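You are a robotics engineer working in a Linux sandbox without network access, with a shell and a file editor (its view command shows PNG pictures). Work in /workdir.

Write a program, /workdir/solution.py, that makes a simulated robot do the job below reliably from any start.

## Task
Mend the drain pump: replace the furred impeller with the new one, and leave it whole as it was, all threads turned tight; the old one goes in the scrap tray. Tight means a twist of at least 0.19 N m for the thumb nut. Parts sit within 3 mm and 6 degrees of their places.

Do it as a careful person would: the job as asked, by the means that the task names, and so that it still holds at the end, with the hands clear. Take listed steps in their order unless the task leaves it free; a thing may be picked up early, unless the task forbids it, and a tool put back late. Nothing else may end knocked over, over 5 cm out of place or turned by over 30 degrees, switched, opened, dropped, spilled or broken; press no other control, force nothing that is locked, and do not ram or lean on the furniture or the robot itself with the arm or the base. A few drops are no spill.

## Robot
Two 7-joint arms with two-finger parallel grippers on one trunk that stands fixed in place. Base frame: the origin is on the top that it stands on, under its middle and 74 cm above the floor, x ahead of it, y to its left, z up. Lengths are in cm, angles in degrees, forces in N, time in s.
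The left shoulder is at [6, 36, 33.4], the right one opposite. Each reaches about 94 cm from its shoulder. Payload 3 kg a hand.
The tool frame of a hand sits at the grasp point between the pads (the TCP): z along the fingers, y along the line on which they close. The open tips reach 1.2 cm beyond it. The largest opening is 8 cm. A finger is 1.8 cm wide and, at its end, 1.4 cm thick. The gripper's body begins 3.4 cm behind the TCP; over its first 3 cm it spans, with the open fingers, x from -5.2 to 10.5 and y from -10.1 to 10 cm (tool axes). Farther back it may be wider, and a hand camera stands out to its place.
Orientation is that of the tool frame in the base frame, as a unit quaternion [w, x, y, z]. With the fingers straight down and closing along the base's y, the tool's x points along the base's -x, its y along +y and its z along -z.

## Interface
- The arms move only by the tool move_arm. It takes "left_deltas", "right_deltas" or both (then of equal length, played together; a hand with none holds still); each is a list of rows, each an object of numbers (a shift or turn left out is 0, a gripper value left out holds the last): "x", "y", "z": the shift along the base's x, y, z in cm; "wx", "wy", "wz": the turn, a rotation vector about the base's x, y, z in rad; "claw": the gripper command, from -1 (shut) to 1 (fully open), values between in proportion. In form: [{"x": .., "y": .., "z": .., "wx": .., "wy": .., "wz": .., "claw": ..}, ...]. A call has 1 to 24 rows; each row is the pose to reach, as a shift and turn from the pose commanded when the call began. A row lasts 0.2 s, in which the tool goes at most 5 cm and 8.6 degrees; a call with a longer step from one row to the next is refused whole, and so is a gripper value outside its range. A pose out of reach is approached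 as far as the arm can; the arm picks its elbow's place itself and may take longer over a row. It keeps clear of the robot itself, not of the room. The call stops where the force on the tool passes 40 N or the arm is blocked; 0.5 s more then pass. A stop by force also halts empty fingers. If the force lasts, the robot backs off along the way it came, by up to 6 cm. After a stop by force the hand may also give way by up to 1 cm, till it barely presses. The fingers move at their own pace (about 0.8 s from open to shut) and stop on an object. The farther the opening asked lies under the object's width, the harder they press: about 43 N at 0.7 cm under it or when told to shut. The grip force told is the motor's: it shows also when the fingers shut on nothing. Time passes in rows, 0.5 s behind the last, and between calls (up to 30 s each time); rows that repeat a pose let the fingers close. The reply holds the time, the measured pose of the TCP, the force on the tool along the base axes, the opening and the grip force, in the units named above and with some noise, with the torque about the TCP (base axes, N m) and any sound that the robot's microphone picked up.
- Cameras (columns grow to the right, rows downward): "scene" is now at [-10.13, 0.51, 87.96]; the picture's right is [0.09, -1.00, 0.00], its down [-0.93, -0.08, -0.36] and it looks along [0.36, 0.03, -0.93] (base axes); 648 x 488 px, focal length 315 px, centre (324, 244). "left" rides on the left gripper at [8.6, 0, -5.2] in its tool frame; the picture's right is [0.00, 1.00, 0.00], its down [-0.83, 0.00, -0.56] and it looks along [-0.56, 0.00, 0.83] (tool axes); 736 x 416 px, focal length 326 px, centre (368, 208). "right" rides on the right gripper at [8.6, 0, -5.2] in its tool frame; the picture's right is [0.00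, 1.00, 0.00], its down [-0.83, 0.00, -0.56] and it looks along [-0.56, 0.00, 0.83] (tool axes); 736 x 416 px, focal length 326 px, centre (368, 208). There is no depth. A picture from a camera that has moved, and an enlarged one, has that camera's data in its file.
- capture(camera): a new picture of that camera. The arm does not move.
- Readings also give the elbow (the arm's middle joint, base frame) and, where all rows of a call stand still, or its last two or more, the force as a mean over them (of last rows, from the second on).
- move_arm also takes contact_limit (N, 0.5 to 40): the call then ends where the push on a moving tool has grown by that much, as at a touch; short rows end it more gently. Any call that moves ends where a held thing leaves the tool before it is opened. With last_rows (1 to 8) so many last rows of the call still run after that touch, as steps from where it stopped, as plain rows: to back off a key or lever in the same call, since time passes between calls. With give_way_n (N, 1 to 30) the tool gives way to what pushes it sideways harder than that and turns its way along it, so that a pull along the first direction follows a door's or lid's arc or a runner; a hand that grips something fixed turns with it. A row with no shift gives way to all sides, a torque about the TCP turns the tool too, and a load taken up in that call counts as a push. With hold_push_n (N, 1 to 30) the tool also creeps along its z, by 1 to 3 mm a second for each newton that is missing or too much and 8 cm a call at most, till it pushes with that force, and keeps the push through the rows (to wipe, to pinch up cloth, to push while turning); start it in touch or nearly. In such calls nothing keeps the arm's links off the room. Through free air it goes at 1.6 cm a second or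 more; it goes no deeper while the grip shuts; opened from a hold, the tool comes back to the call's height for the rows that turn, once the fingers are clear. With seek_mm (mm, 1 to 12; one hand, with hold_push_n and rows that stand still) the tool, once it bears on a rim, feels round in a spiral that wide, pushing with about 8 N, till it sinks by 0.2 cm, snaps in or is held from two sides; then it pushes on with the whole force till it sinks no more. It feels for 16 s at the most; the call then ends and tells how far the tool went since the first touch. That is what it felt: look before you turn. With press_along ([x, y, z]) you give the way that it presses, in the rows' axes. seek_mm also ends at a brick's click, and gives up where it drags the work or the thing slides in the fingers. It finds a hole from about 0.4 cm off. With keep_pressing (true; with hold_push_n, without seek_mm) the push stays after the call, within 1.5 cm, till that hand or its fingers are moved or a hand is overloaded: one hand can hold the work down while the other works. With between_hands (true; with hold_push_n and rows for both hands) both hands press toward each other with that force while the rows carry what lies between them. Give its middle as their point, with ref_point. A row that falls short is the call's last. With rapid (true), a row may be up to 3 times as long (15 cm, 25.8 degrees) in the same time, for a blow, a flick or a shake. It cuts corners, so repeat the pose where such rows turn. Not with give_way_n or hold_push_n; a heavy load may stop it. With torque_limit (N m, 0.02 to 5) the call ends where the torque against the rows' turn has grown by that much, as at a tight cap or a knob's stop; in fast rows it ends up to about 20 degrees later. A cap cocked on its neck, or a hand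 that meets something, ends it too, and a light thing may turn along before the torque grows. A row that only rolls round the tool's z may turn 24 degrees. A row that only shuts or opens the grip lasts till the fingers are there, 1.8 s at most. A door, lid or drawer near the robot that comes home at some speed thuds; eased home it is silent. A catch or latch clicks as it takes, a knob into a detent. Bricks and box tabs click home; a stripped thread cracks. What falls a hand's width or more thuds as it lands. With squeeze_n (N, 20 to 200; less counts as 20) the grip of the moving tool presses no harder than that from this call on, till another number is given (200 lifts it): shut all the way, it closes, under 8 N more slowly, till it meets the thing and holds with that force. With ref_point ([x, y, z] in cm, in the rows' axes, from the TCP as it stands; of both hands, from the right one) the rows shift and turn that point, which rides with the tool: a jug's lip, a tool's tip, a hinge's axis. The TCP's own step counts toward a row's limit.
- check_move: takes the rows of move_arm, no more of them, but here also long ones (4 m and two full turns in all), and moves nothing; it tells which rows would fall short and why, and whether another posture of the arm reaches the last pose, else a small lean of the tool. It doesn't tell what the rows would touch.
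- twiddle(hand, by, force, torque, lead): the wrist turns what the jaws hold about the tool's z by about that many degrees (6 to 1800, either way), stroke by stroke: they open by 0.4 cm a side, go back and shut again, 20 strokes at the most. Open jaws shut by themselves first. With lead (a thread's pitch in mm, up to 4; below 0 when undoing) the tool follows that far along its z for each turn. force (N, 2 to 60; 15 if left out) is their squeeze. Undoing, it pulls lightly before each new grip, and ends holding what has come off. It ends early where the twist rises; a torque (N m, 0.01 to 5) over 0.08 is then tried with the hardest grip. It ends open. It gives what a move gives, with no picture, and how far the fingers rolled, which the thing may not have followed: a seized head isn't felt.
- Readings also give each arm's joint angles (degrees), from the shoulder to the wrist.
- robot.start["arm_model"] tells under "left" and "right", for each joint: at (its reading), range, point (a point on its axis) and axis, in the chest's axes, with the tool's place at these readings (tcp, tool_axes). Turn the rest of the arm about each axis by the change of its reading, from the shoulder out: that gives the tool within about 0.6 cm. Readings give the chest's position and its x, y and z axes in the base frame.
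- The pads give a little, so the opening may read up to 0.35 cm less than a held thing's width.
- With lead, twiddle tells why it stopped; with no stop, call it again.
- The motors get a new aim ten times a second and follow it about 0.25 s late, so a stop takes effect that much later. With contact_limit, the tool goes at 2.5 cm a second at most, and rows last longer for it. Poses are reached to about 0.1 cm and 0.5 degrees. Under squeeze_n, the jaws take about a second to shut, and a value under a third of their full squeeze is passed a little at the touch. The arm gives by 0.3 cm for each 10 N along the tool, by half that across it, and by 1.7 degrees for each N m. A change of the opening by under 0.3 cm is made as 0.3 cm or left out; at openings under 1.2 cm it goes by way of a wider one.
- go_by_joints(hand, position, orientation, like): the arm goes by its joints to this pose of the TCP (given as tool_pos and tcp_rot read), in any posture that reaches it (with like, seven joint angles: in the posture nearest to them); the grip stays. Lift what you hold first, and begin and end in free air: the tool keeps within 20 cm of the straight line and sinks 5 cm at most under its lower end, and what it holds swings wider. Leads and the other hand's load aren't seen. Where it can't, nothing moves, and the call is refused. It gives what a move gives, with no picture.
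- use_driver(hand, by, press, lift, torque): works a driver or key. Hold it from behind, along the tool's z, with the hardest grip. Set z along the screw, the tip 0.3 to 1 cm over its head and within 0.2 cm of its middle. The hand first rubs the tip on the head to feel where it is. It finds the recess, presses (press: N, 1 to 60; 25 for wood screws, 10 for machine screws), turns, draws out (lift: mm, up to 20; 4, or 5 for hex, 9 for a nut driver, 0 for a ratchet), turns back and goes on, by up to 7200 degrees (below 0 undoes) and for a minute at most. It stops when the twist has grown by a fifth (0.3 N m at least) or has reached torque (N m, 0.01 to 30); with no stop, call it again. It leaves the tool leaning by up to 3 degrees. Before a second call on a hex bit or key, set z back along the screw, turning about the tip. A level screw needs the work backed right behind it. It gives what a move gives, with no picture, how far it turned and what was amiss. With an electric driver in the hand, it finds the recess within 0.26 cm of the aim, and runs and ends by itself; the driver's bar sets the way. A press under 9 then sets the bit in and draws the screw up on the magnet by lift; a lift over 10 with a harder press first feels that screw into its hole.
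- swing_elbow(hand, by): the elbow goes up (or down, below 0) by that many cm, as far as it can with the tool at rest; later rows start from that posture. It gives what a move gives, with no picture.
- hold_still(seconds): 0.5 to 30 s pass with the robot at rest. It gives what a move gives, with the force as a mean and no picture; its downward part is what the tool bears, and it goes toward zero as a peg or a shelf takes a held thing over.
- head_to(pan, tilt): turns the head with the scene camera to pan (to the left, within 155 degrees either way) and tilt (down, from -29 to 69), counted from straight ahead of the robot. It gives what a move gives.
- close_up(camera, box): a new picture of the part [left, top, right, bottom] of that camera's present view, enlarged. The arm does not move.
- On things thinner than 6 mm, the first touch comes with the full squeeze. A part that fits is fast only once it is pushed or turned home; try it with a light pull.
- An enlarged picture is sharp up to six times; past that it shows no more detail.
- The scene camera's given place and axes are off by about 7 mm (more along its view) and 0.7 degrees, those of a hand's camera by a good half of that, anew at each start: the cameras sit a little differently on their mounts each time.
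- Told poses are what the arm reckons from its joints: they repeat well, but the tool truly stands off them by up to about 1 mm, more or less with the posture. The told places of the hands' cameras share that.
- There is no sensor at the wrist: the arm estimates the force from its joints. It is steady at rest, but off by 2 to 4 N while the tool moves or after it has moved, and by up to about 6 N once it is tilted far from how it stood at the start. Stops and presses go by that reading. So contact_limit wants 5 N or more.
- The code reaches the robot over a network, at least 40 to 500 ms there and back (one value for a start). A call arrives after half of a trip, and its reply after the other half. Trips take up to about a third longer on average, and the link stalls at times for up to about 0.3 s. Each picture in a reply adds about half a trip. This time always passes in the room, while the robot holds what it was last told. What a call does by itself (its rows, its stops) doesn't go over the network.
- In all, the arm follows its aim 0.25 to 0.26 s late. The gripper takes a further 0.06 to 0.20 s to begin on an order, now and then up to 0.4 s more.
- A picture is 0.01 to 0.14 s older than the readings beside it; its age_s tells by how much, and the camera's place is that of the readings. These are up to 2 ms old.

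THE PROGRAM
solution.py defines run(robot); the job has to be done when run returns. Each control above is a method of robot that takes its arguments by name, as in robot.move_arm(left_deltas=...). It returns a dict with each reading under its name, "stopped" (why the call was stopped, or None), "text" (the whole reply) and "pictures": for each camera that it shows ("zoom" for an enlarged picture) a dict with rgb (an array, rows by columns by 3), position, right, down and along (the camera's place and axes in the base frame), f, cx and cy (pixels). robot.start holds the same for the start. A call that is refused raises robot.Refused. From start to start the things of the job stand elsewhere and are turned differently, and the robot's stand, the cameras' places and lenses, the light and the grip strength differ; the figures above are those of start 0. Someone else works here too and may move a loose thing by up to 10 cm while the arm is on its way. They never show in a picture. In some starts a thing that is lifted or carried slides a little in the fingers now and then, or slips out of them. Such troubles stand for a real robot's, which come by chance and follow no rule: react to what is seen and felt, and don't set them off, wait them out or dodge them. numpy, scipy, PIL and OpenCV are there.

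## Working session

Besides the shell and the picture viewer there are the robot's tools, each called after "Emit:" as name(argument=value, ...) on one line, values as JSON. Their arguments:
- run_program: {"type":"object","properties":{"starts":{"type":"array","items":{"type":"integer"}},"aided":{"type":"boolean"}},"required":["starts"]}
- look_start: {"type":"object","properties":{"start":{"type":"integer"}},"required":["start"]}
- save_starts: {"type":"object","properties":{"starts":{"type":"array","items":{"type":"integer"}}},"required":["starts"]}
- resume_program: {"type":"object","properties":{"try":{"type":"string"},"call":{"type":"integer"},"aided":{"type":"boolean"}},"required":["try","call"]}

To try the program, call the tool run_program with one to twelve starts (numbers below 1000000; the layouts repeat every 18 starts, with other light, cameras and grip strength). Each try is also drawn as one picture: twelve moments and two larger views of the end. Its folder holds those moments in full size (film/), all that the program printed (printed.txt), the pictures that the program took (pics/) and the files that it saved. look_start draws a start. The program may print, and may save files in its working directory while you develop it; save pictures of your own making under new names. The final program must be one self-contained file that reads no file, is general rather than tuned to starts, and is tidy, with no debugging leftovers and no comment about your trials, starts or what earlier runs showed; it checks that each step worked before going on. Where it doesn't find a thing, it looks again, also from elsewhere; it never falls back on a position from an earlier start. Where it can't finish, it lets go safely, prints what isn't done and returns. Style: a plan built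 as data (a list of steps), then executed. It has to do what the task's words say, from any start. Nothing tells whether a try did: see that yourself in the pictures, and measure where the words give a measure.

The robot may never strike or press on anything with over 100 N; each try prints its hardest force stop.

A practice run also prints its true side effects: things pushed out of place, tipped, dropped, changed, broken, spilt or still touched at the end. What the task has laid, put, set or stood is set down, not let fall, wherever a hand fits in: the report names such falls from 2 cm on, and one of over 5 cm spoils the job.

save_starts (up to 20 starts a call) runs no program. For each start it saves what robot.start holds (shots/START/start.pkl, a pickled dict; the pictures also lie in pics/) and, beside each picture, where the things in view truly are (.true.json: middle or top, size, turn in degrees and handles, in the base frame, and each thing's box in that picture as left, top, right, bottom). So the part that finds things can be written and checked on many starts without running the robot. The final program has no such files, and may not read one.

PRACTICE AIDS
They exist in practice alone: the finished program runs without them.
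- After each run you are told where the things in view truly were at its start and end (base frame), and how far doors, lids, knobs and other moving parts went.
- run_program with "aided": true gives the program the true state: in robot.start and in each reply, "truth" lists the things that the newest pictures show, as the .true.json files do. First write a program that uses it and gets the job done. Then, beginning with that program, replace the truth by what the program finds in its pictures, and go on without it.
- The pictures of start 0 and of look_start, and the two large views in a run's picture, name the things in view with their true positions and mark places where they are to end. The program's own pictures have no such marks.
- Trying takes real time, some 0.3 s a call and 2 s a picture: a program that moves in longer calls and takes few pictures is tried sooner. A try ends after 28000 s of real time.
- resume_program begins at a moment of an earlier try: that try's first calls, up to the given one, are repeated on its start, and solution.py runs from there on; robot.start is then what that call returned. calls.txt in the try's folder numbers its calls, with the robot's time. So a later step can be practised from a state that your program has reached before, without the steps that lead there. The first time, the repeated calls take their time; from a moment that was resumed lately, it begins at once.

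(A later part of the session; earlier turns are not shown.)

```bash
cd /workdir; wc -l my/p/*.py my/p_v1/*.py; cat my/p/a_geometry.py my/p/b_things.py
```

```text
   226 my/p/a_geometry.py
   164 my/p/b_things.py
   204 my/p/c_vision.py
   190 my/p/d_arm.py
   301 my/p/e_bench.py
   422 my/p/f_job.py
   222 my/p_v1/a_geometry.py
   131 my/p_v1/b_things.py
   152 my/p_v1/c_vision.py
   175 my/p_v1/d_arm.py
   257 my/p_v1/e_bench.py
   422 my/p_v1/f_job.py
  2866 total
"""Mend the drain pump: swap its furred impeller for the new one.

The job is the list PLAN at the end of this file, which run() works through step by step.
Things are found in the hand cameras' pictures, first roughly by their colours and then exactly by
fitting their shapes to edges. Lengths are in cm, angles in degrees, forces in N; poses are 4 x 4 matrices.
"""
import contextlib
import itertools
import math
import re

import cv2
import numpy as np
from scipy.spatial.transform import Rotation


class Trouble(Exception):
    """Something did not go as it should; the step is then taken up again."""


# ---------------------------------------------------------------- poses

def pose(xyz=(0, 0, 0), turn=None):
    T = np.eye(4)
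    T[:3, 3] = xyz
    if turn is not None:
        T[:3, :3] = turn
    return T


def rot(axis, degrees):
    return Rotation.from_euler(axis, degrees, degrees=True).as_matrix()


def upright(x=0.0, y=0.0, z=0.0, yaw=0.0):
    return pose((x, y, z), rot("z", yaw))


def pointing_down(yaw, pitch=0.0, roll=0.0):
    """The tool's turn with the fingers down and the camera looking toward yaw; pitch lifts the camera."""
    return rot("ZXY", (yaw, roll, 180 + pitch))


def nudge(six):
    """A small motion: a shift, and a rotation vector in degrees."""
    return pose(six[:3], Rotation.from_rotvec(six[3:], degrees=True).as_matrix())


def inverse(T):
    return pose(-T[:3, :3].T @ T[:3, 3], T[:3, :3].T)


def apply(T, points):
    return np.asarray(points, float) @ T[:3, :3].T + T[:3, 3]


def apply_all(poses, points):
    return np.einsum("...ij,mj->...mi", poses[..., :3, :3], points) + poses[..., None, :3, 3]


def raised(T, by):
    return pose((0, 0, by)) @ T


def unit(vectors):
    return vectors / (np.linalg.norm(vectors, axis=-1, keepdims=True) + 1e-12)


def wrapped(degrees, period=360):
    return (degrees + period / 2) % period - period / 2


def yaw_of(T):
    return math.degrees(math.atan2(T[1, 0], T[0, 0]))


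def apart(A, B):
    """The distance and the angle between poses."""
    cosine = (np.sum(A[..., :3, :3] * B[..., :3, :3], axis=(-2, -1)) - 1) / 2
    return np.linalg.norm(A[..., :3, 3] - B[..., :3, 3], axis=-1), np.degrees(np.arccos(np.clip(cosine, -1, 1)))


def is_near(A, B, length, angle):
    return np.logical_and(*(found <= most for found, most in zip(apart(A, B), (length, angle))))


def tilt_of(T):
    """How far a pose's z axis is from pointing up."""
    return np.degrees(np.arccos(T[..., 2, 2].clip(-1, 1)))


def circle(radius, z, count, at=(0, 0)):
    a = 2 * math.pi * (np.arange(count) + 0.5) / count
    return np.c_[at[0] + radius * np.cos(a), at[1] + radius * np.sin(a), np.full(count, z)]


def lattice(xs, ys, zs):
    return np.array(list(itertools.product(xs, ys, zs)), float)


def segment(a, b, gap):
    """Points along a line, with its direction at each."""
    a, b = np.array(a, float), np.array(b, float)
    count = max(1, int(np.linalg.norm(b - a) / gap))
    return a + (np.arange(count)[:, None] + 0.5) / count * (b - a), np.tile(unit(b - a), (count, 1))


# ---------------------------------------------------------------- shapes
# In its own frame a shape tells its edges as seen from an eye, which points it hides from that eye,
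# and how far points are from it. A body is a pair: a list of shapes and a pose.

SKIN = 0.03
FAR = 99.0


class Lines:
    """Edges without any bulk."""

    def __init__(self, *ends):
        self.T, self.ends = np.eye(4), ends

    def edges(self, eye, gap):
        return [segment(a, b, gap) for a, b in self.ends]

    def hides(self, eye, points):
        return False

    def distance(self, points):
        return FAR


class Ring(Lines):
    """A round edge without any bulk."""

    def __init__(self, radius, z, at=(0, 0, 0)):
        self.T, self.radius, self.z = pose(at), radius, z

    def edges(self, eye, gap):
        points = circle(self.radius, self.z, max(10, int(2 * math.pi * self.radius / gap)))
        return [(points, unit(np.cross((0, 0, 1), points)))]


class Rod:
    """A cylinder along z; rims are the heights at which it shows a round edge."""

    def __init__(self, radius, low, high, at=(0, 0, 0), turn=None, rims=(), sides=True):
        self.T, self.radius, self.low, self.high, self.rims, self.sides = pose(at, turn), radius, low, high, rims, sides

    def edges(self, eye, gap):
        found = [edge for z in self.rims for edge in Ring(self.radius, z).edges(eye, gap)]
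        away = math.hypot(eye[0], eye[1])
        if self.sides and away > 1.5 * self.radius:
            for sign in (-1, 1):
                a = math.atan2(eye[1], eye[0]) + sign * math.acos(self.radius / away)
                x, y = self.radius * math.cos(a), self.radius * math.sin(a)
                found.append(segment((x, y, self.low), (x, y, self.high), gap))
        return found

    def hides(self, eye, points):
        x, y, z = points.T
        dx, dy, dz = (eye - points).T
        square = dx * dx + dy * dy + 1e-12
        nearest = -(x * dx + y * dy) / square
        root = nearest ** 2 - (x * x + y * y - (self.radius - SKIN) ** 2) / square
        half = np.sqrt(np.maximum(root, 0))
        caps = (np.array([[self.low + SKIN], [self.high - SKIN]]) - z) / (dz + 1e-12)
        return np.maximum(nearest - half, caps.min(0)).clip(0) < np.minimum(nearest + half, caps.max(0)).clip(None, 1)

    def distance(self, points):
        across = np.hypot(points[..., 0], points[..., 1]) - self.radius
        along = np.maximum(self.low - points[..., 2], points[..., 2] - self.high)
        return np.hypot(across.clip(0), along.clip(0))


class Block:
    """A box; trim is the length of its rounded corners, and a plain box shows no edges."""

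    def __init__(self, xs, ys, zs, at=(0, 0, 0), turn=None, trim=0.0, plain=False):
        self.T, self.trim, self.plain = pose(at, turn), trim, plain
        self.span = np.sort(np.array([xs, ys, zs], float), axis=1).T

    def edges(self, eye, gap):
        found = []
        for axis in range(0 if self.plain else 2 if self.trim else 3):
            others = [(axis + 1) % 3, (axis + 2) % 3]
            for corner in itertools.product(*self.span[:, others].T):
                ends = self.span + [[self.trim], [-self.trim]]
                ends[:, others] = corner
                found.append(segment(*ends, gap))
        return found

    def hides(self, eye, points):
        t = ((self.span + [[SKIN], [-SKIN]])[:, None] - points) / (eye - points + 1e-12)
        return t.min(0).max(1).clip(0) < t.max(0).min(1).clip(None, 1)

    def distance(self, points):
        outside = np.maximum(self.span[0] - points, points - self.span[1]).clip(0)
        return np.sqrt(np.einsum("...i,...i", outside, outside))


def hidden(bodies, eye, points):
    out = np.zeros(len(points), bool)
    for shapes, T in bodies:
        for shape in shapes:
            back = inverse(T @ shape.T)
            out |= shape.hides(apply(back, eye), apply(back, points))
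    return out


def distance(bodies, points):
    out = np.full(points.shape[:-1], FAR)
    for shapes, T in bodies:
        for shape in shapes:
            out = np.minimum(out, shape.distance(apply(inverse(T @ shape.T), points)))
    return out


def outline(shapes, T, eye, gap, others=()):
    """The points and directions, in the body's own frame, of those edges that the eye sees."""
    found = [(apply(shape.T, points), along @ shape.T[:3, :3].T)
             for shape in shapes for points, along in shape.edges(apply(inverse(T @ shape.T), eye), gap)]
    points, along = (np.vstack(column) for column in zip(*found))
    seen = ~hidden([(shapes, T), *others], eye, apply(T, points))
    return points[seen], along[seen]


# ---------------------------------------------------------------- the things of the job

class Thing:
    """Something with a shape and marks (points that do or don't show a colour); it looks the same again when turned
    by its symmetry. Its pose is kept relative to what carries it: the pump, the tray, an arm, or None for the bench."""

    def __init__(self, name, shapes, marks, radius, symmetry=360):
        self.name, self.shapes, self.marks, self.radius, self.symmetry = name, shapes, marks, radius, symmetry
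        self.carrier, self.offset, self.lost = None, None, True

    @property
    def T(self):
        return self.offset if self.carrier is None else self.carrier.T @ self.offset

    @property
    def body(self):
        return self.shapes, self.T

    def stand(self, T, carrier=None):
        self.carrier, self.offset = carrier, T if carrier is None else inverse(carrier.T) @ T
        self.lost = False


class Grip:
    """Tool poses that take a part by one feature, the best first; what the jaws then read, and their opening around it."""

    def __init__(self, width, opening, grasps):
        self.width, self.opening, self.grasps = width, opening, np.array(grasps)


def from_above(height, spins=range(0, 360, 15)):
    """Grasps on a part's axis that keep the finger tips at the same level however the hand is pitched."""
    turns = [pointing_down(spin, pitch) for pitch in (0, 15, -15, 30, -30, 45, -45) for spin in spins]
    return [pose((0, 0, height - FINGER_TIP[2] + np.abs(turn[2]) @ FINGER_TIP), turn) for turn in turns]


def from_all_sides(*points, spins=range(0, 360, 15)):
    turns = [pointing_down(spin, pitch) for pitch in range(0, 360, 15) for spin in spins]
    return [pose(point - back * turn[:, 2], turn) for back in (0, 0.25, 0.5, 0.75) for point in points for turn in turns]


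class Part(Thing):
    """A part of the pump, with its origin under its middle.

    seats: its poses on the pump that are all alike; play: how far it may be off them across and along its axis;
    pull: the most that it may take to lift it there; grips: the usual one, then those for a part that has fallen.
    """

    def __init__(self, name, shapes, marks, radius, symmetry, colour, seats, play, pull, grips):
        super().__init__(name, shapes, marks, radius, symmetry)
        self.colour, self.seats, self.play, self.pull = colour, np.array(seats), play, pull
        self.grips, self.grip, self.slid = grips, grips[0], False
        self.hull = np.vstack([outline(shapes, np.eye(4), eye, 1.0)[0] for eye in FAR * np.vstack([np.eye(3), -np.eye(3)])])
        self.hull = np.unique(self.hull.round(1), axis=0)

    @property
    def level(self):
        """Whether it stands upright on the bench or on what carries it."""
        return tilt_of(self.offset) < 4 and (self.carrier is not None or self.offset[2, 3] < 0.25)


class Nut(Part):
    @property
    def thread_left(self):
        """How far the nut is, on its stud, from being right down."""
        return self.offset[2, 3] - NUT_SEAT

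    def tool(self, yaw, T=None):
        return pose(apply(self.T if T is None else T, self.grips[0].grasps[0, :3, 3]), pointing_down(yaw))


STUD_Y, SHAFT_SEAT, HOUSING_SEAT, PLATE_SEAT, NUT_SEAT = 4.6, 7.7, 7.0, 10.7, 11.1
THREAD_PITCH, THREAD_LENGTH = 0.1, 0.6
TRAY_FLOOR = 0.4
FINGER_TIP = (0.9, 0, 1.2)


def make_pump():
    """Its origin is on the bench under the shaft, the outlet points along -x and the studs stand on y."""
    shapes = [Block((-5, 6.03), (-8.52, 8.52), (0, 0.58), trim=0.3),
              Block((-3.37, 3.37), (-5.96, 5.96), (6.3, 7), trim=1.6),
              Block((-5.6, -3.3), (-2.8, 1.2), (6.3, 7), plain=True),
              Block((-3, 5.8), (-2.5, 2.5), (0.6, 5), plain=True),
              Block((-2.5, 2.5), (-4.3, 4.3), (0.6, 6.4), plain=True),
              Ring(0.6, SHAFT_SEAT), Rod(0.3, SHAFT_SEAT, 8.86), Ring(0.18, 9.11)]
    shapes += [Ring(0.39, 0.98, (x, y, 0)) for x in (-3.6, 4.6) for y in (-7.2, 7.2)]
    shapes += [Block((-5, -4), ys, (7, 9.4), plain=True) for ys in ((-2.6, -1.8), (0.2, 1))]
    for at in ((0, STUD_Y, 0), (0, -STUD_Y, 0)):
        shapes += [Rod(0.625, 7, PLATE_SEAT, at), Rod(0.3, PLATE_SEAT, 11.76, at), Ring(0.27, 11.96, at)]
    marks = {"green": lattice((-4.4, -2.2, 0.5, 3, 5.4), (-7.7, 7.7), [0.6]),
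             "brass": np.vstack([circle(0.7, 12.5, 5, (0, y)) for y in (-STUD_Y, STUD_Y)]),
             "cream": lattice((-3.6, -4.6, -5.5), [-0.8], [9.3]),
             "not green": np.vstack([lattice((-3, 4), (-9.5, 9.5), [0.3]), lattice((-6, 7), (-7, 7), [0.3])])}
    return Thing("pump", shapes, marks, 10.5)


def make_nut(name, y):
    shapes = [Rod(1.25, 0, 1.4, rims=[0, 1.4]), Ring(0.3, 0), Ring(0.3, 1.4)]
    marks = {"brass": circle(0.75, 1.3, 12), "not brass": circle(1.9, 0.8, 8)}
    seats = [upright(0, y, NUT_SEAT, yaw) for yaw in range(0, 360, 15)]
    grips = [Grip(2.37, 3.0, from_above(1.5)), Grip(2.37, 4.0, from_all_sides((0, 0, 0.7)))]
    return Nut(name, shapes, marks, 1.3, 1, "brass", seats, play=(0.015, 0.3), pull=10, grips=grips)


def make_plate():
    shapes = [Block((-2.2, 2.2), (-6, 6), (0, 0.4), trim=0.05), Ring(1.38, 0.4)]
    shapes += [Ring(0.36, 0.4, (0, y, 0)) for y in (-STUD_Y, STUD_Y)]
    shapes += [Block((1.91 * s, 2.2 * s), (-2.18, 2.18), (0.2, 1.7), trim=0.05) for s in (-1, 1)]
    marks = {"edge": np.vstack([lattice((-2.2, 2.2), (-5.5, -4.5, -3.5, 3.5, 4.5, 5.5), [0.3]),
                                lattice((-1.5, -0.5, 0.5, 1.5), (-6, 6), [0.3]), lattice((-2.05, 2.05), (-1.5, 0, 1.5), [1.7]),
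                                lattice([0], (-1.38, 1.38, -STUD_Y, STUD_Y), [0.4])]),
             "not edge": np.vstack([lattice((-1.1, 1.1), (-4.6, 4.6), [0.4]), lattice((-3.4, 3.4), (-5, 5), [0]),
                                    lattice([0], (-7.2, 7.2), [0])])}
    across = from_all_sides((0, 0, 1.3), (0, -1.8, 1.3), (0, 1.8, 1.3), (0, -4.5, 0.2), (0, 4.5, 0.2), spins=(90, 270))
    by_a_tab = from_all_sides((-2.05, 0, 1.3), (2.05, 0, 1.3), spins=(0, 180))
    grips = [Grip(4.33, 6.5, from_above(1.77, spins=(90, 270))), Grip(4.35, 6.5, across + by_a_tab)]
    return Part("clamp plate", shapes, marks, 6.4, 180, "grey", [upright(z=PLATE_SEAT)], play=(0.12, 0.04), pull=15, grips=grips)


def make_housing():
    shapes = [Rod(2.855, 0, 3.7, rims=[0, 3.7]), Rod(1.3, 3.7, 5.65), Ring(0.974, 5.8),
              Rod(0.955, 2.7, 6, (0, -0.8, 1.61), rot("y", -90), rims=[6])]
    marks = {"cream": np.vstack([circle(2.3, 3.7, 10), lattice((-3.6, -4.3, -5, -5.6), [-0.8], [2])]),
             "not cream": circle(4.2, 2.5, 10)[[0, 1, 2, 3, 7, 8, 9]]}
    grips = [Grip(2.45, 4.2, from_above(5.15)), Grip(2.45, 4.6, from_all_sides((0, 0, 5))),
             Grip(5.6, 8, from_all_sides((0, 0, 1.85)))]
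    return Part("pump housing", shapes, marks, 6.2, 360, "cream", [upright(z=HOUSING_SEAT)], play=(0.1, 0.06), pull=15, grips=grips)


def make_impeller(name, colour):
    shapes = [Rod(2, 0, 0.2, rims=[0, 0.2]), Rod(0.75, 0, 1.17, sides=False), Rod(0.75, 1.17, 2.38), Ring(0.65, 2.5)]
    shapes += [Block((0.7, 1.94), (-0.1, 0.1), (0.1, 1.17), turn=rot("z", 90 + 60 * k)) for k in range(6)]
    marks = {colour: np.vstack([circle(1.45, 0.5, 10), circle(0.35, 2.3, 3)]), "not " + colour: circle(2.7, 0.6, 8)}
    seats = [upright(z=SHAFT_SEAT, yaw=yaw) for yaw in range(0, 360, 60)]
    grips = [Grip(1.39, 3.0, from_above(2.65)), Grip(3.9, 6.0, from_all_sides((0, 0, 0.5)))]
    return Part(name, shapes, marks, 2.0, 60, colour, seats, play=(0.02, 0.3), pull=38, grips=grips)


def make_tray():
    shapes = [Block((-5.6, 5.6), (-4.1, 4.1), (0, TRAY_FLOOR), plain=True)]
    shapes += [Block((-6.4, 6.4), (4.4 * s, 5 * s), (0, 3), plain=True) for s in (-1, 1)]
    shapes += [Block((5.9 * s, 6.5 * s), (-4.9, 4.9), (0, 3), plain=True) for s in (-1, 1)]

    def frame(x, y):
        return np.vstack([lattice((-x, x), (-3, 0, 3), [3]), lattice((-4.5, -1.5, 1.5, 4.5), (-y, y), [3])])
    marks = {"red": np.vstack([frame(5.9, 4.4), lattice((-2, 2), [0], [1])]), "not red": frame(7.2, 5.7)}
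    return Thing("scrap tray", shapes, marks, 8.2, 180)


def make_leaflet():
    """A tent of card; its printed face looks along -y."""
    slope = rot("x", 63.2)
    shapes = [Block((-21, 21), (0, 29.7), (-0.2, 0), (0, -9.65, 0), slope, trim=0.05),
              Block((-21, 21), (-3, 9.65), (0, 13), plain=True), Block((-21, 21), (2, 7), (0, 22), plain=True)]

    def on_face(*places):
        return apply(pose((0, -9.65, 0), slope), [(across, up, 0) for across, up in places])
    marks = {"green": on_face((-17.5, 19.5), (-14, 17.8), (-11.5, 19), (-7.5, 5), (-1, 3), (2, 4.5), (6.3, 10), (6.3, 4),
                              (6.3, 7), (18.3, 10), (18.3, 7), (18.3, 3.7), (9, 11.2), (16, 11.2)),
             "blue": on_face((-4.7, 19.8), (-1.3, 25.2), (12.3, 6.8)),
             "paper": on_face(*itertools.product((-19.8, 20.1), (2, 9, 16, 23, 28.5)), (4, 28), (12, 28), (-10, 1), (10, 1))}
    return Thing("leaflet", shapes, marks, 23.0)
```

```bash
cd /workdir; cat my/p/c_vision.py
```

```text
# ---------------------------------------------------------------- seeing

# Hue and strength are the angle and length of (log(red / green), log(blue / green)) against the picture's middle tone.
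# Each colour: hue, its tolerance, least and most strength.
COLOURS = {"red": (-3, 28, 0.5, 9), "brass": (-80, 20, 0.28, 9), "tan": (-60, 25, 0.2, 0.8), "cream": (-70, 30, 0.1, 0.35),
           "green": (-150, 35, 0.15, 9), "blue": (130, 32, 0.3, 9)}
SEEN, DIRECTIONS = 0.55, 8


class View:
    """A hand camera's picture; fix is how the camera truly sits against its told pose."""

    def __init__(self, picture, fix, hand):
        axes = np.array([picture["right"], picture["down"], picture["along"]], float).T
        self.told = pose(picture["position"], Rotation.from_matrix(axes).as_matrix())
        self.cam, self.tool = self.told @ fix, self.told @ inverse(CAMERA_MOUNT)
        self.hand = (hand, self.tool)
        self.focal, self.centre = picture["f"], np.array([picture["cx"], picture["cy"]], float)
        self.size = np.array(picture["rgb"].shape[1::-1])
        smooth = cv2.GaussianBlur(picture["rgb"].astype(np.float32), (0, 0), 1.0)
        self.tone, levels = np.log(smooth + 20), np.log(smooth + 10)
        self.grain = max(float(np.median(np.abs(np.diff(self.tone, axis=1)).mean(2))), 0.0025)
        chroma = levels[..., [0, 2]] - levels[..., [1]]
        red, blue = np.moveaxis(chroma - np.median(chroma, axis=(0, 1)), 2, 0)
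        self.hue, self.strength = np.degrees(np.arctan2(blue, red)), np.hypot(red, blue)
        self.light = levels[..., 1] - np.median(levels[..., 1])

    def project(self, points, cam=None):
        local = apply(inverse(self.cam if cam is None else cam), points)
        return local[..., :2] / np.maximum(local[..., 2:], 0.5) * self.focal + self.centre

    def inside(self, uv, margin=4):
        return np.all((uv > margin) & (uv < self.size - margin), axis=-1)

    def shows(self, points, bodies):
        return self.inside(self.project(points)) & ~hidden([self.hand, *bodies], self.cam[:3, 3], points)

    def likeness(self, kind):
        """How much each pixel looks like a colour, like paper or like an edge, from 0 to 1."""
        if kind in COLOURS:
            hue, tolerance, least, most = COLOURS[kind]
            strong = np.minimum(2.5 * self.strength / least - 1.6, 4 - 3 * self.strength / most).clip(0, 1)
            return strong * np.exp(-(wrapped(self.hue - hue) / tolerance) ** 4)
        if kind == "grey":
            return (2 - self.strength / 0.11).clip(0, 1)
        if kind == "paper":
            return self.likeness("grey") * np.clip(self.light * 4, 0, 1)
        slope = np.sqrt(sum(np.square(d).mean(2) for d in np.gradient(self.tone, axis=(0, 1)))) / self.grain
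        return cv2.dilate(np.clip(slope / 4 - 0.5, 0, 1), np.ones((3, 3)))

    def edge_maps(self):
        """For each direction, how near each pixel is to an edge that faces that way, rather than to clutter."""
        dv, du = np.gradient(self.tone, axis=(0, 1))
        slope = np.sqrt((du * du + dv * dv).mean(2)) + 1e-6
        edge, maps = np.clip(slope / self.grain / 3 - 0.7, 0, 1), []
        for k in range(DIRECTIONS):
            cos, sin = math.cos(k * math.pi / DIRECTIONS), math.sin(k * math.pi / DIRECTIONS)
            facing = np.square(du * cos + dv * sin).mean(2) / slope ** 2
            maps.append(cv2.GaussianBlur(cv2.dilate(edge * facing ** 5, np.ones((5, 5))), (0, 0), 1.5))
        return np.array(maps) - 0.5 * np.mean(maps, axis=0)

    def uncovered(self, bodies):
        """The pixels in which none of these bodies shows."""
        v, u = np.mgrid[2:self.size[1]:4, 2:self.size[0]:4]
        rays = np.c_[(np.c_[u.ravel(), v.ravel()] - self.centre) / self.focal, np.ones(u.size)]
        covered = hidden([self.hand, *bodies], self.cam[:3, 3], apply(self.cam, 200 * rays)).reshape(u.shape)
        return 1 - cv2.resize(cv2.dilate(covered.astype(np.float32), np.ones((3, 3))), tuple(self.size))

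    def steps_near(self, uv, normals, reach):
        """The places and strengths of the steps in tone along each normal."""
        offsets = np.arange(-reach - 2, reach + 3, dtype=float)
        profile = 0
        for side in (-2, 0, 2):
            at = (uv + side * normals[:, ::-1] * [1, -1] - 0.5)[:, None] + offsets[:, None] * normals[:, None]
            profile += cv2.remap(self.tone, at.astype(np.float32), None, cv2.INTER_LINEAR, borderMode=cv2.BORDER_REPLICATE) / 3
        slope = np.sqrt(np.square(profile[:, 2:] - profile[:, :-2]).mean(2)) / 2 / self.grain
        before, here, after = slope[:, :-2], slope[:, 1:-1], slope[:, 2:]
        peak = (here >= before) & (here > after) & (here > 2.5)
        places = offsets[2:-2] + 0.5 * (before - after) / np.minimum(before - 2 * here + after, -1e-9) * peak
        return places, np.where(peak, here / (here + 6), 0)


def sweep(thing, views, bodies, middle, reach, step):
    """The upright pose within reach of middle at which the thing's marks match best, and how well: 1 for each view."""
    evidence = []
    for view in views:
        uncovered = view.uncovered(bodies)
        for kind, points in thing.marks.items():
            likeness = view.likeness(kind.removeprefix("not "))
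            evidence.append((view, points, (-likeness if kind.startswith("not ") else 1.25 * likeness - 0.25) * uncovered))
    count = sum(len(points) for kind, points in thing.marks.items() if not kind.startswith("not "))

    def best_of(middle, reach, step, yaws):
        offsets = np.arange(-reach, reach + step / 2, step)
        places = middle + lattice(offsets, offsets, [0])
        scores = np.zeros((len(yaws), len(places)))
        for (k, yaw), (view, points, match) in itertools.product(enumerate(yaws), evidence):
            uv = view.project(places[:, None] + points @ rot("z", yaw).T) - 0.5
            scores[k] += cv2.remap(match, uv.astype(np.float32), None, cv2.INTER_LINEAR).sum(1) / count
        k, i = np.unravel_index(scores.argmax(), scores.shape)
        near = (scores[k] >= scores[k, i] - 0.02) & (np.linalg.norm(places - places[i], axis=1) < 1)
        return places[near].mean(0), yaws[k], scores[k, i]

    turn = math.degrees(step / thing.radius)
    place, yaw, _ = best_of(np.array(middle, float), reach, step, np.arange(0, thing.symmetry, max(turn, 4)))
    place, yaw, score = best_of(place, 2 * step, step / 4, yaw + np.arange(-6, 7))
    return upright(*place, yaw), score


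def orientations(part, least, most):
    """Evenly spread turns of a part with its tilt between these bounds."""
    spins = np.arange(0, part.symmetry, 60 / part.radius)
    return [rot("ZYZ", (toward, tilt, spin - toward)) for tilt in range(least, most + 1, 20) for spin in spins
            for toward in np.linspace(0, 360, max(1, round(16 * math.sin(math.radians(tilt)))), endpoint=False)]


def scan(part, views, turns, middle, supports, cover, reach=15, step=0.6):
    """Rough poses near middle, the likeliest first, at which a part may lie on the bench or on the supports."""
    centre, offsets = part.hull.mean(0), np.arange(-reach, reach + step / 2, step)
    places = middle + lattice(offsets, offsets, np.arange(step, 15, step))
    gaps = distance(supports, places)
    wanted = (gaps > 0.1) & (np.minimum(gaps, places[:, 2]) < 3.5)
    places, gaps, evidence, found = places[wanted], gaps[wanted], [], []
    for view in views:
        maps = np.concatenate([view.edge_maps(), [view.likeness(part.colour) - 0.3]]) * view.uncovered(cover)
        local = apply(inverse(view.cam), places).astype(np.float32)
        evidence.append((view, np.vstack(maps).astype(np.float32), local, view.shows(places, supports + cover)))
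    for turn in turns:
        height = -((part.hull - centre) @ turn[2]).min()
        lies = (places[:, 2] > height - step / 2) & ((places[:, 2] < height + step / 2) | (gaps < min(height, 2.5) + step))
        T, scores = pose(middle - turn @ centre, turn), np.zeros(len(places))
        for view, maps, local, shown in evidence:
            points, along = outline(part.shapes, T, view.cam[:3, 3], 0.25)
            some = np.linspace(0, len(points) - 1, 48).astype(int)
            points, along, inner = points[some], along[some], np.arange(48) % 4 == 0
            du, dv = (view.project(apply(T, points + 0.01 * along)) - view.project(apply(T, points))).T
            layers = np.where(inner, DIRECTIONS, np.round(np.arctan2(du, -dv) / math.pi * DIRECTIONS) % DIRECTIONS)
            spokes = np.where(inner[:, None], 0.7, 1) * (points - centre) @ turn.T @ view.cam[:3, :3]
            x, y, z = (local[lies & shown, axis, None] + spokes[:, axis].astype(np.float32) for axis in range(3))
            if len(z):
                u, v = x / z * view.focal + (view.centre[0] - 0.5), y / z * view.focal + (view.centre[1] - 0.5)
                v = v.clip(0, view.size[1] - 1) + layers * view.size[1]
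                scores[lies & shown] += cv2.remap(maps, u.astype(np.float32), v.astype(np.float32), cv2.INTER_NEAREST).mean(1) - 0.15
        for _ in range(3):
            best = scores.argmax()
            found.append((scores[best], pose(places[best] - turn @ centre, turn)))
            scores[np.abs(places - places[best]).max(1) < 2] = 0
    return [T for _, T in sorted(found, key=lambda pair: -pair[0])]


def fit(terms, spread, start=None, reaches=(8, 5, 3, 2)):
    """Fit outlines to edges. A term is (view, shapes, place, other bodies), where place(x) gives the camera's and the
    body's pose. spread is how far each number in x may be from 0. Gives x and the share of the outlines found."""
    spread = np.asarray(spread, float)
    x = np.zeros(len(spread)) if start is None else start
    for reach in reaches:
        found = []
        for view, shapes, place, others in terms:
            cam, T = place(x)
            gap = 5 * apart(cam, T)[0] / view.focal
            points, along = outline(shapes, T, cam[:3, 3], gap, [view.hand, *others])
            keep = view.inside(view.project(apply(T, points), cam))
            if keep.sum() < 15:
                continue
            points, along = points[keep], along[keep]
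            uv = view.project(apply(T, points), cam)
            normals = unit(view.project(apply(T, points + 0.01 * along), cam) - uv)[:, ::-1] * [-1, 1]
            moved = [view.project(apply(T, points), cam) for cam, T in map(place, x + np.diag(spread / 100))]
            slopes = 100 * ((np.array(moved) - uv) * normals).sum(2).T
            found.append((slopes, *view.steps_near(uv, normals, reach)))
        if not found:
            return x, 0.0
        slopes, places, strengths = (np.concatenate(column) for column in zip(*found))
        change = np.zeros(len(x))
        for width in np.geomspace(reach / 2, max(reach / 5, 0.6), 8):
            pull = strengths * np.exp(-0.5 * ((places - (slopes @ change)[:, None]) / width) ** 2)
            pull /= (pull.sum(1, keepdims=True) + 0.15) * 4 * width ** 2
            change = np.linalg.solve(slopes.T @ (slopes * pull.sum(1, keepdims=True)) + np.eye(len(x)),
                                     slopes.T @ (pull * places).sum(1) - x / spread)
        x = x + change * spread
    return x, ((np.abs(places - (slopes @ change)[:, None]) < 1.3) & (strengths > 0)).any(1).mean()


def best_fit(terms, spread, tries, enough):
    """Fit from scattered starts until enough of the outline lies on edges."""
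    starts = np.random.default_rng(0).normal(size=(tries, len(spread))) * spread
    starts[0] = 0
    best = None
    for start in starts:
        x, support = fit(terms, spread, start)
        if best is None or support > best[1]:
            best = x, support
        if best[1] >= enough:
            break
    return best


def fit_body(views, shapes, T, others, spread, tries=1, enough=0.75):
    """The pose near T at which a body fits the pictures, and the share of its outline found there."""
    terms = [(view, shapes, lambda x, view=view: (view.cam, T @ nudge(x)), others) for view in views]
    x, support = best_fit(terms, spread, tries, enough)
    return T @ nudge(x), support
```

```bash
cd /workdir; cat my/p/d_arm.py
```

```text
# ---------------------------------------------------------------- the arms

CAMERA_MOUNT = pose((8.626, 0, -5.183), rot("y", -34.2) @ rot("z", 90))
UPPER_ARM, FOREARM, WRIST_OFFSET, HAND_LENGTH = 32.66, 39.28, 8.8, 21.04
WRIST_SWING = 155
TRAVEL_STEP, TURN_STEP, ROLL_STEP, ROWS = 3.0, 8.0, 23.0, 24
FEEL = 8.0

TRUNK = [Rod(4.7, 0, 6), Rod(2.2, 0, 9), Block((-10, 8), (-2.5, 2.5), (8.5, 10.5)), Rod(2.2, 0, 80, (0, 0, 10), rot("y", -11))]
for side in (-1, 1):
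    TRUNK += [Block((-9.4, 13), (27 * side, 45 * side), (0, 5)), Rod(7, 0, 24, (6, 36 * side, 0)), Rod(7.5, 24, 41, (6, 36 * side, 0))]


def finger_shapes(width):
    return [shape for s in (-1, 1) for shape in (
        Block((-0.85, 0.85), (s * (width / 2 + 0.05), s * (width / 2 + 1.4)), (-0.55, 1), plain=True),
        Block((-1, 1), (s * (width / 2 + 1), s * (width / 2 + 2.6)), (-3.4, -0.6), plain=True))]


def pad_edges(width):
    """The edges of the finger pads as the hand's own camera sees them."""
    return [Lines(((0.88, inner, 0.97), (0.88, outer, 0.97)), ((0.88, outer, 0.8), (0.88, outer, -0.52)),
                  ((-0.88, inner, -0.52), (-0.88, outer * 0.98, -0.52)), ((-0.88, inner, -0.52), (-0.88, inner, 0.1)))
            for inner, outer in ((s * width / 2, s * (width / 2 + 0.925)) for s in (-1, 1))]


def hand_balls(opening):
    """The hand as balls in the tool frame: their middles and radii."""
    groups = [(lattice([0], (-opening / 2 - out, opening / 2 + out), [z]), 1.0) for out, z in ((0.6, 0.2), (1.2, -1.2), (1.7, -2.6))]
    groups += [(lattice((-1.2, 1.2), np.linspace(-9.1, 9.1, 11), [-4.4]), 1.05), (lattice([0], np.linspace(-8, 8, 7), [-8]), 2.5),
               (lattice([-4], (-0.5, 0.5), (-6, -8)), 1.5), (lattice((8.5, 10), (-0.5, 0.5), (-5.6, -7.6)), 1.25),
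               (lattice([5], [0], [-9]), 2.5), (lattice([0], [0], (-13, -18, -23, -27)), 5.0), (lattice([4.4], [4.4], [-14.5]), 3.0)]
    return np.vstack([middles for middles, _ in groups]), np.concatenate([np.full(len(middles), r) for middles, r in groups])


def clear_of_bench(tools, opening):
    middles, radii = hand_balls(opening)
    tips = tools[:, 2, 3] - np.abs(tools[:, 2, :3]) @ np.add(FINGER_TIP, (0, opening / 2 + 1.4, 0))
    return (tips > 0.12) & ((apply_all(tools, middles[2:])[..., 2] - radii[2:]).min(1) > 0.4) & (tilt_of(tools) > 100)


def most_upright(part, grasp):
    """The pose on the bench, tipped as little as the hand allows, in which this grasp can leave a part."""
    angles = sorted(range(-175, 181, 5), key=abs)
    turns = Rotation.from_rotvec(np.outer(angles, grasp[:3, 1]), degrees=True).as_matrix()
    poses = np.array([pose((0, 0, -(part.hull @ turn[2]).min()), turn) for turn in turns])
    return poses[clear_of_bench(poses @ grasp, part.grip.opening).argmax()]


def stretch(start, goal, step=TRAVEL_STEP):
    """Evenly spaced poses on the straight way to a goal that is turned by less than half a turn."""
    length, angle = apart(start, goal)
    count = max(1, math.ceil(length / step), math.ceil(angle / TURN_STEP))
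    turn = Rotation.from_matrix(goal[:3, :3] @ start[:3, :3].T).as_rotvec()
    return [pose(start[:3, 3] + share * (goal - start)[:3, 3], Rotation.from_rotvec(share * turn).as_matrix() @ start[:3, :3])
            for share in np.arange(1, count + 1) / count]


def rolling(start, degrees, rise=0.0, step=ROLL_STEP):
    """Poses that turn a downward tool about the upright; above 0 undoes a right-hand thread."""
    count = max(1, math.ceil(abs(degrees) / step))
    return [raised(start, share * rise) @ upright(yaw=-share * degrees) for share in np.arange(1, count + 1) / count]


class Arm:
    """One arm with its gripper and camera. T is where the tool is, aim where it was last told to be."""

    def __init__(self, robot, side):
        self.robot, self.side, self.sign = robot, side, 1 if side == "left" else -1
        self.shoulder = np.add(robot.start["chest position"], robot.start["arm_model"][side]["point"][0])
        self.fix, self.calibrated, self.refused = np.eye(4), False, []
        self.read(robot.start)
        self.aim = self.T

    def read(self, reply):
        def value(name):
            return reply[f"{self.side}_{name}"]
        w, x, y, z = value("tcp_rot")
        self.T = pose(value("tool_pos"), Rotation.from_quat((x, y, z, w)).as_matrix())
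        self.width, self.twist = value("width"), value("ft_torque")[2]

    @property
    def yaw(self):
        return self.angles(self.aim)[0]

    def look(self):
        """Take a picture. The tool has to hang free: its pose in the picture is also taken as its aim."""
        view = View(self.robot.capture(camera=self.side)["pictures"][self.side], self.fix, finger_shapes(self.width))
        self.T = self.aim = view.tool
        return view

    def rows(self, poses, **extra):
        rows, last = [], np.zeros(3)
        for T in poses:
            turn = Rotation.from_matrix(T[:3, :3] @ self.aim[:3, :3].T).as_rotvec()
            last = min((turn + 2 * math.pi * k * unit(turn) for k in (0, -1)), key=lambda way: np.linalg.norm(way - last))
            numbers = map(float, [*(T - self.aim)[:3, 3], *last])
            rows.append(dict(zip(("x", "y", "z", "wx", "wy", "wz"), numbers), **extra))
        return {f"{self.side}_deltas": rows}

    def move(self, poses, opening=None, **options):
        """Go through the poses. Gives True where a limit among the options ended the motion."""
        claw = {} if opening is None else {"claw": opening / 4 - 1}
        for first in range(0, len(poses), ROWS):
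            some = poses[first:first + ROWS]
            try:
                reply = self.robot.move_arm(**self.rows(some, **claw), **options)
            except self.robot.Refused as refusal:
                raise Trouble(f"a move was refused: {refusal}") from refusal
            self.read(reply)
            stop = reply["stopped"] or ("out of reach" if "out of reach" in reply["text"] else None)
            self.aim = self.T if stop else some[-1]
            if stop and ("as much as was asked" in stop or "by the amount asked" in stop):
                return True
            if stop == "out of reach":
                self.refused.append(some[-1])
            if stop:
                raise Trouble(f"the {self.side} arm was stopped: {stop}")
        return False

    def jaws(self, opening, **options):
        self.move([self.aim], opening, **options)

    def feel_to(self, *goals, limit=FEEL, step=0.5):
        """Go straight from goal to goal, gently; gives True at a touch."""
        poses = [self.aim]
        for goal in goals:
            poses += stretch(poses[-1], goal, step)
        return self.move(poses[1:], contact_limit=limit)

    def come_down(self, tool, beyond=0.0, limit=FEEL):
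        """Come straight down on a pose, making good the arm's own error shortly before; gives True at a touch."""
        if self.feel_to(raised(tool, self.aim[2, 3] - tool[2, 3] - 0.3), raised(tool, 2.7), limit=limit):
            return True
        self.aim = self.T
        return self.feel_to(raised(tool, 2.4), raised(tool, -beyond), limit=limit, step=0.2)

    def first_short(self, poses, after=0):
        """The index of the first pose, from after on, that the robot says it would not reach; their number if none."""
        found = re.search(r"fall short: rows? ([\d, ]+)", self.robot.check_move(**self.rows(poses))["text"])
        short = [int(row) - 1 for row in re.findall(r"\d+", found.group(1))] if found else []
        return min([k for k in short if k >= after], default=len(poses))

    def can_follow(self, poses, lead_in=()):
        """Whether the robot says it would reach all these poses, coming by way of the lead-in."""
        def thinned(some, count):
            return [some[k] for k in np.unique(np.linspace(len(some) - 1, 0, min(count, len(some))).round().astype(int))]
        lead_in = thinned(lead_in, ROWS // 2)
        poses = lead_in + thinned(poses, ROWS - len(lead_in))
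        return self.first_short(poses, len(lead_in)) == len(poses)

    def easy_yaw(self, places):
        """The yaw in the middle of the wrist's range, for a tool at each place."""
        out = places - self.shoulder
        return np.degrees(np.arctan2(out[..., 1], out[..., 0])) - 45 * self.sign

    def angles(self, tools):
        """Yaw, pitch and roll of tool poses, with the yaw counted within the wrist's range."""
        yaw, roll, pitch = Rotation.from_matrix(tools[..., :3, :3] @ rot("y", 180)).as_euler("ZXY", degrees=True).T
        easy = self.easy_yaw(tools[..., :3, 3])
        return easy + wrapped(yaw - easy), pitch, roll

    def crossing(self, start, goal, swing=False):
        """Poses from start to goal that keep the wrist in its range: straight, or swinging round the shoulder."""
        def numbers(T):
            x, y, z = T[:3, 3] - self.shoulder
            return np.array([*((math.hypot(x, y), math.atan2(y, x)) if swing else (x, y)), z, *self.angles(T)])

        def tool(a, b, z, *angles):
            x, y = (a * math.cos(b), a * math.sin(b)) if swing else (a, b)
            return pose(self.shoulder + (x, y, z), pointing_down(*angles))

        fine = np.array([tool(*row) for row in np.linspace(numbers(start), numbers(goal), 25)])
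        lengths, angles = apart(fine[1:], fine[:-1])
        count = max(1, math.ceil(24 * max(lengths.max() / TRAVEL_STEP, angles.max() / TURN_STEP)))
        return [tool(*row) for row in np.linspace(numbers(start), numbers(goal), count + 1)[1:]]

    def posture(self, tools, opening):
        """For many tool poses at once: the balls that make up the hand and the forearm, and the arm's stretch."""
        middles, radii = hand_balls(opening)
        hand, axis = apply_all(tools, middles), tools[:, :3, 2]
        out = tools[:, :3, 3] - HAND_LENGTH * axis - self.shoulder
        out -= WRIST_OFFSET * unit(out - (out * axis).sum(1, keepdims=True) * axis)
        span, way = np.linalg.norm(out, axis=1, keepdims=True), unit(out)
        along = (span ** 2 + UPPER_ARM ** 2 - FOREARM ** 2) / (2 * span)
        elbow = along * way + np.sqrt(np.maximum(UPPER_ARM ** 2 - along ** 2, 0)) * unit((0, 0, 1) - way[:, 2:] * way)
        forearm = self.shoulder + out[:, None] + np.array([0, 0.15, 0.3, 0.45])[:, None] * (elbow - out)[:, None]
        return np.concatenate([hand, forearm], axis=1), np.r_[radii, [5.5] * 4], span[:, 0]
```

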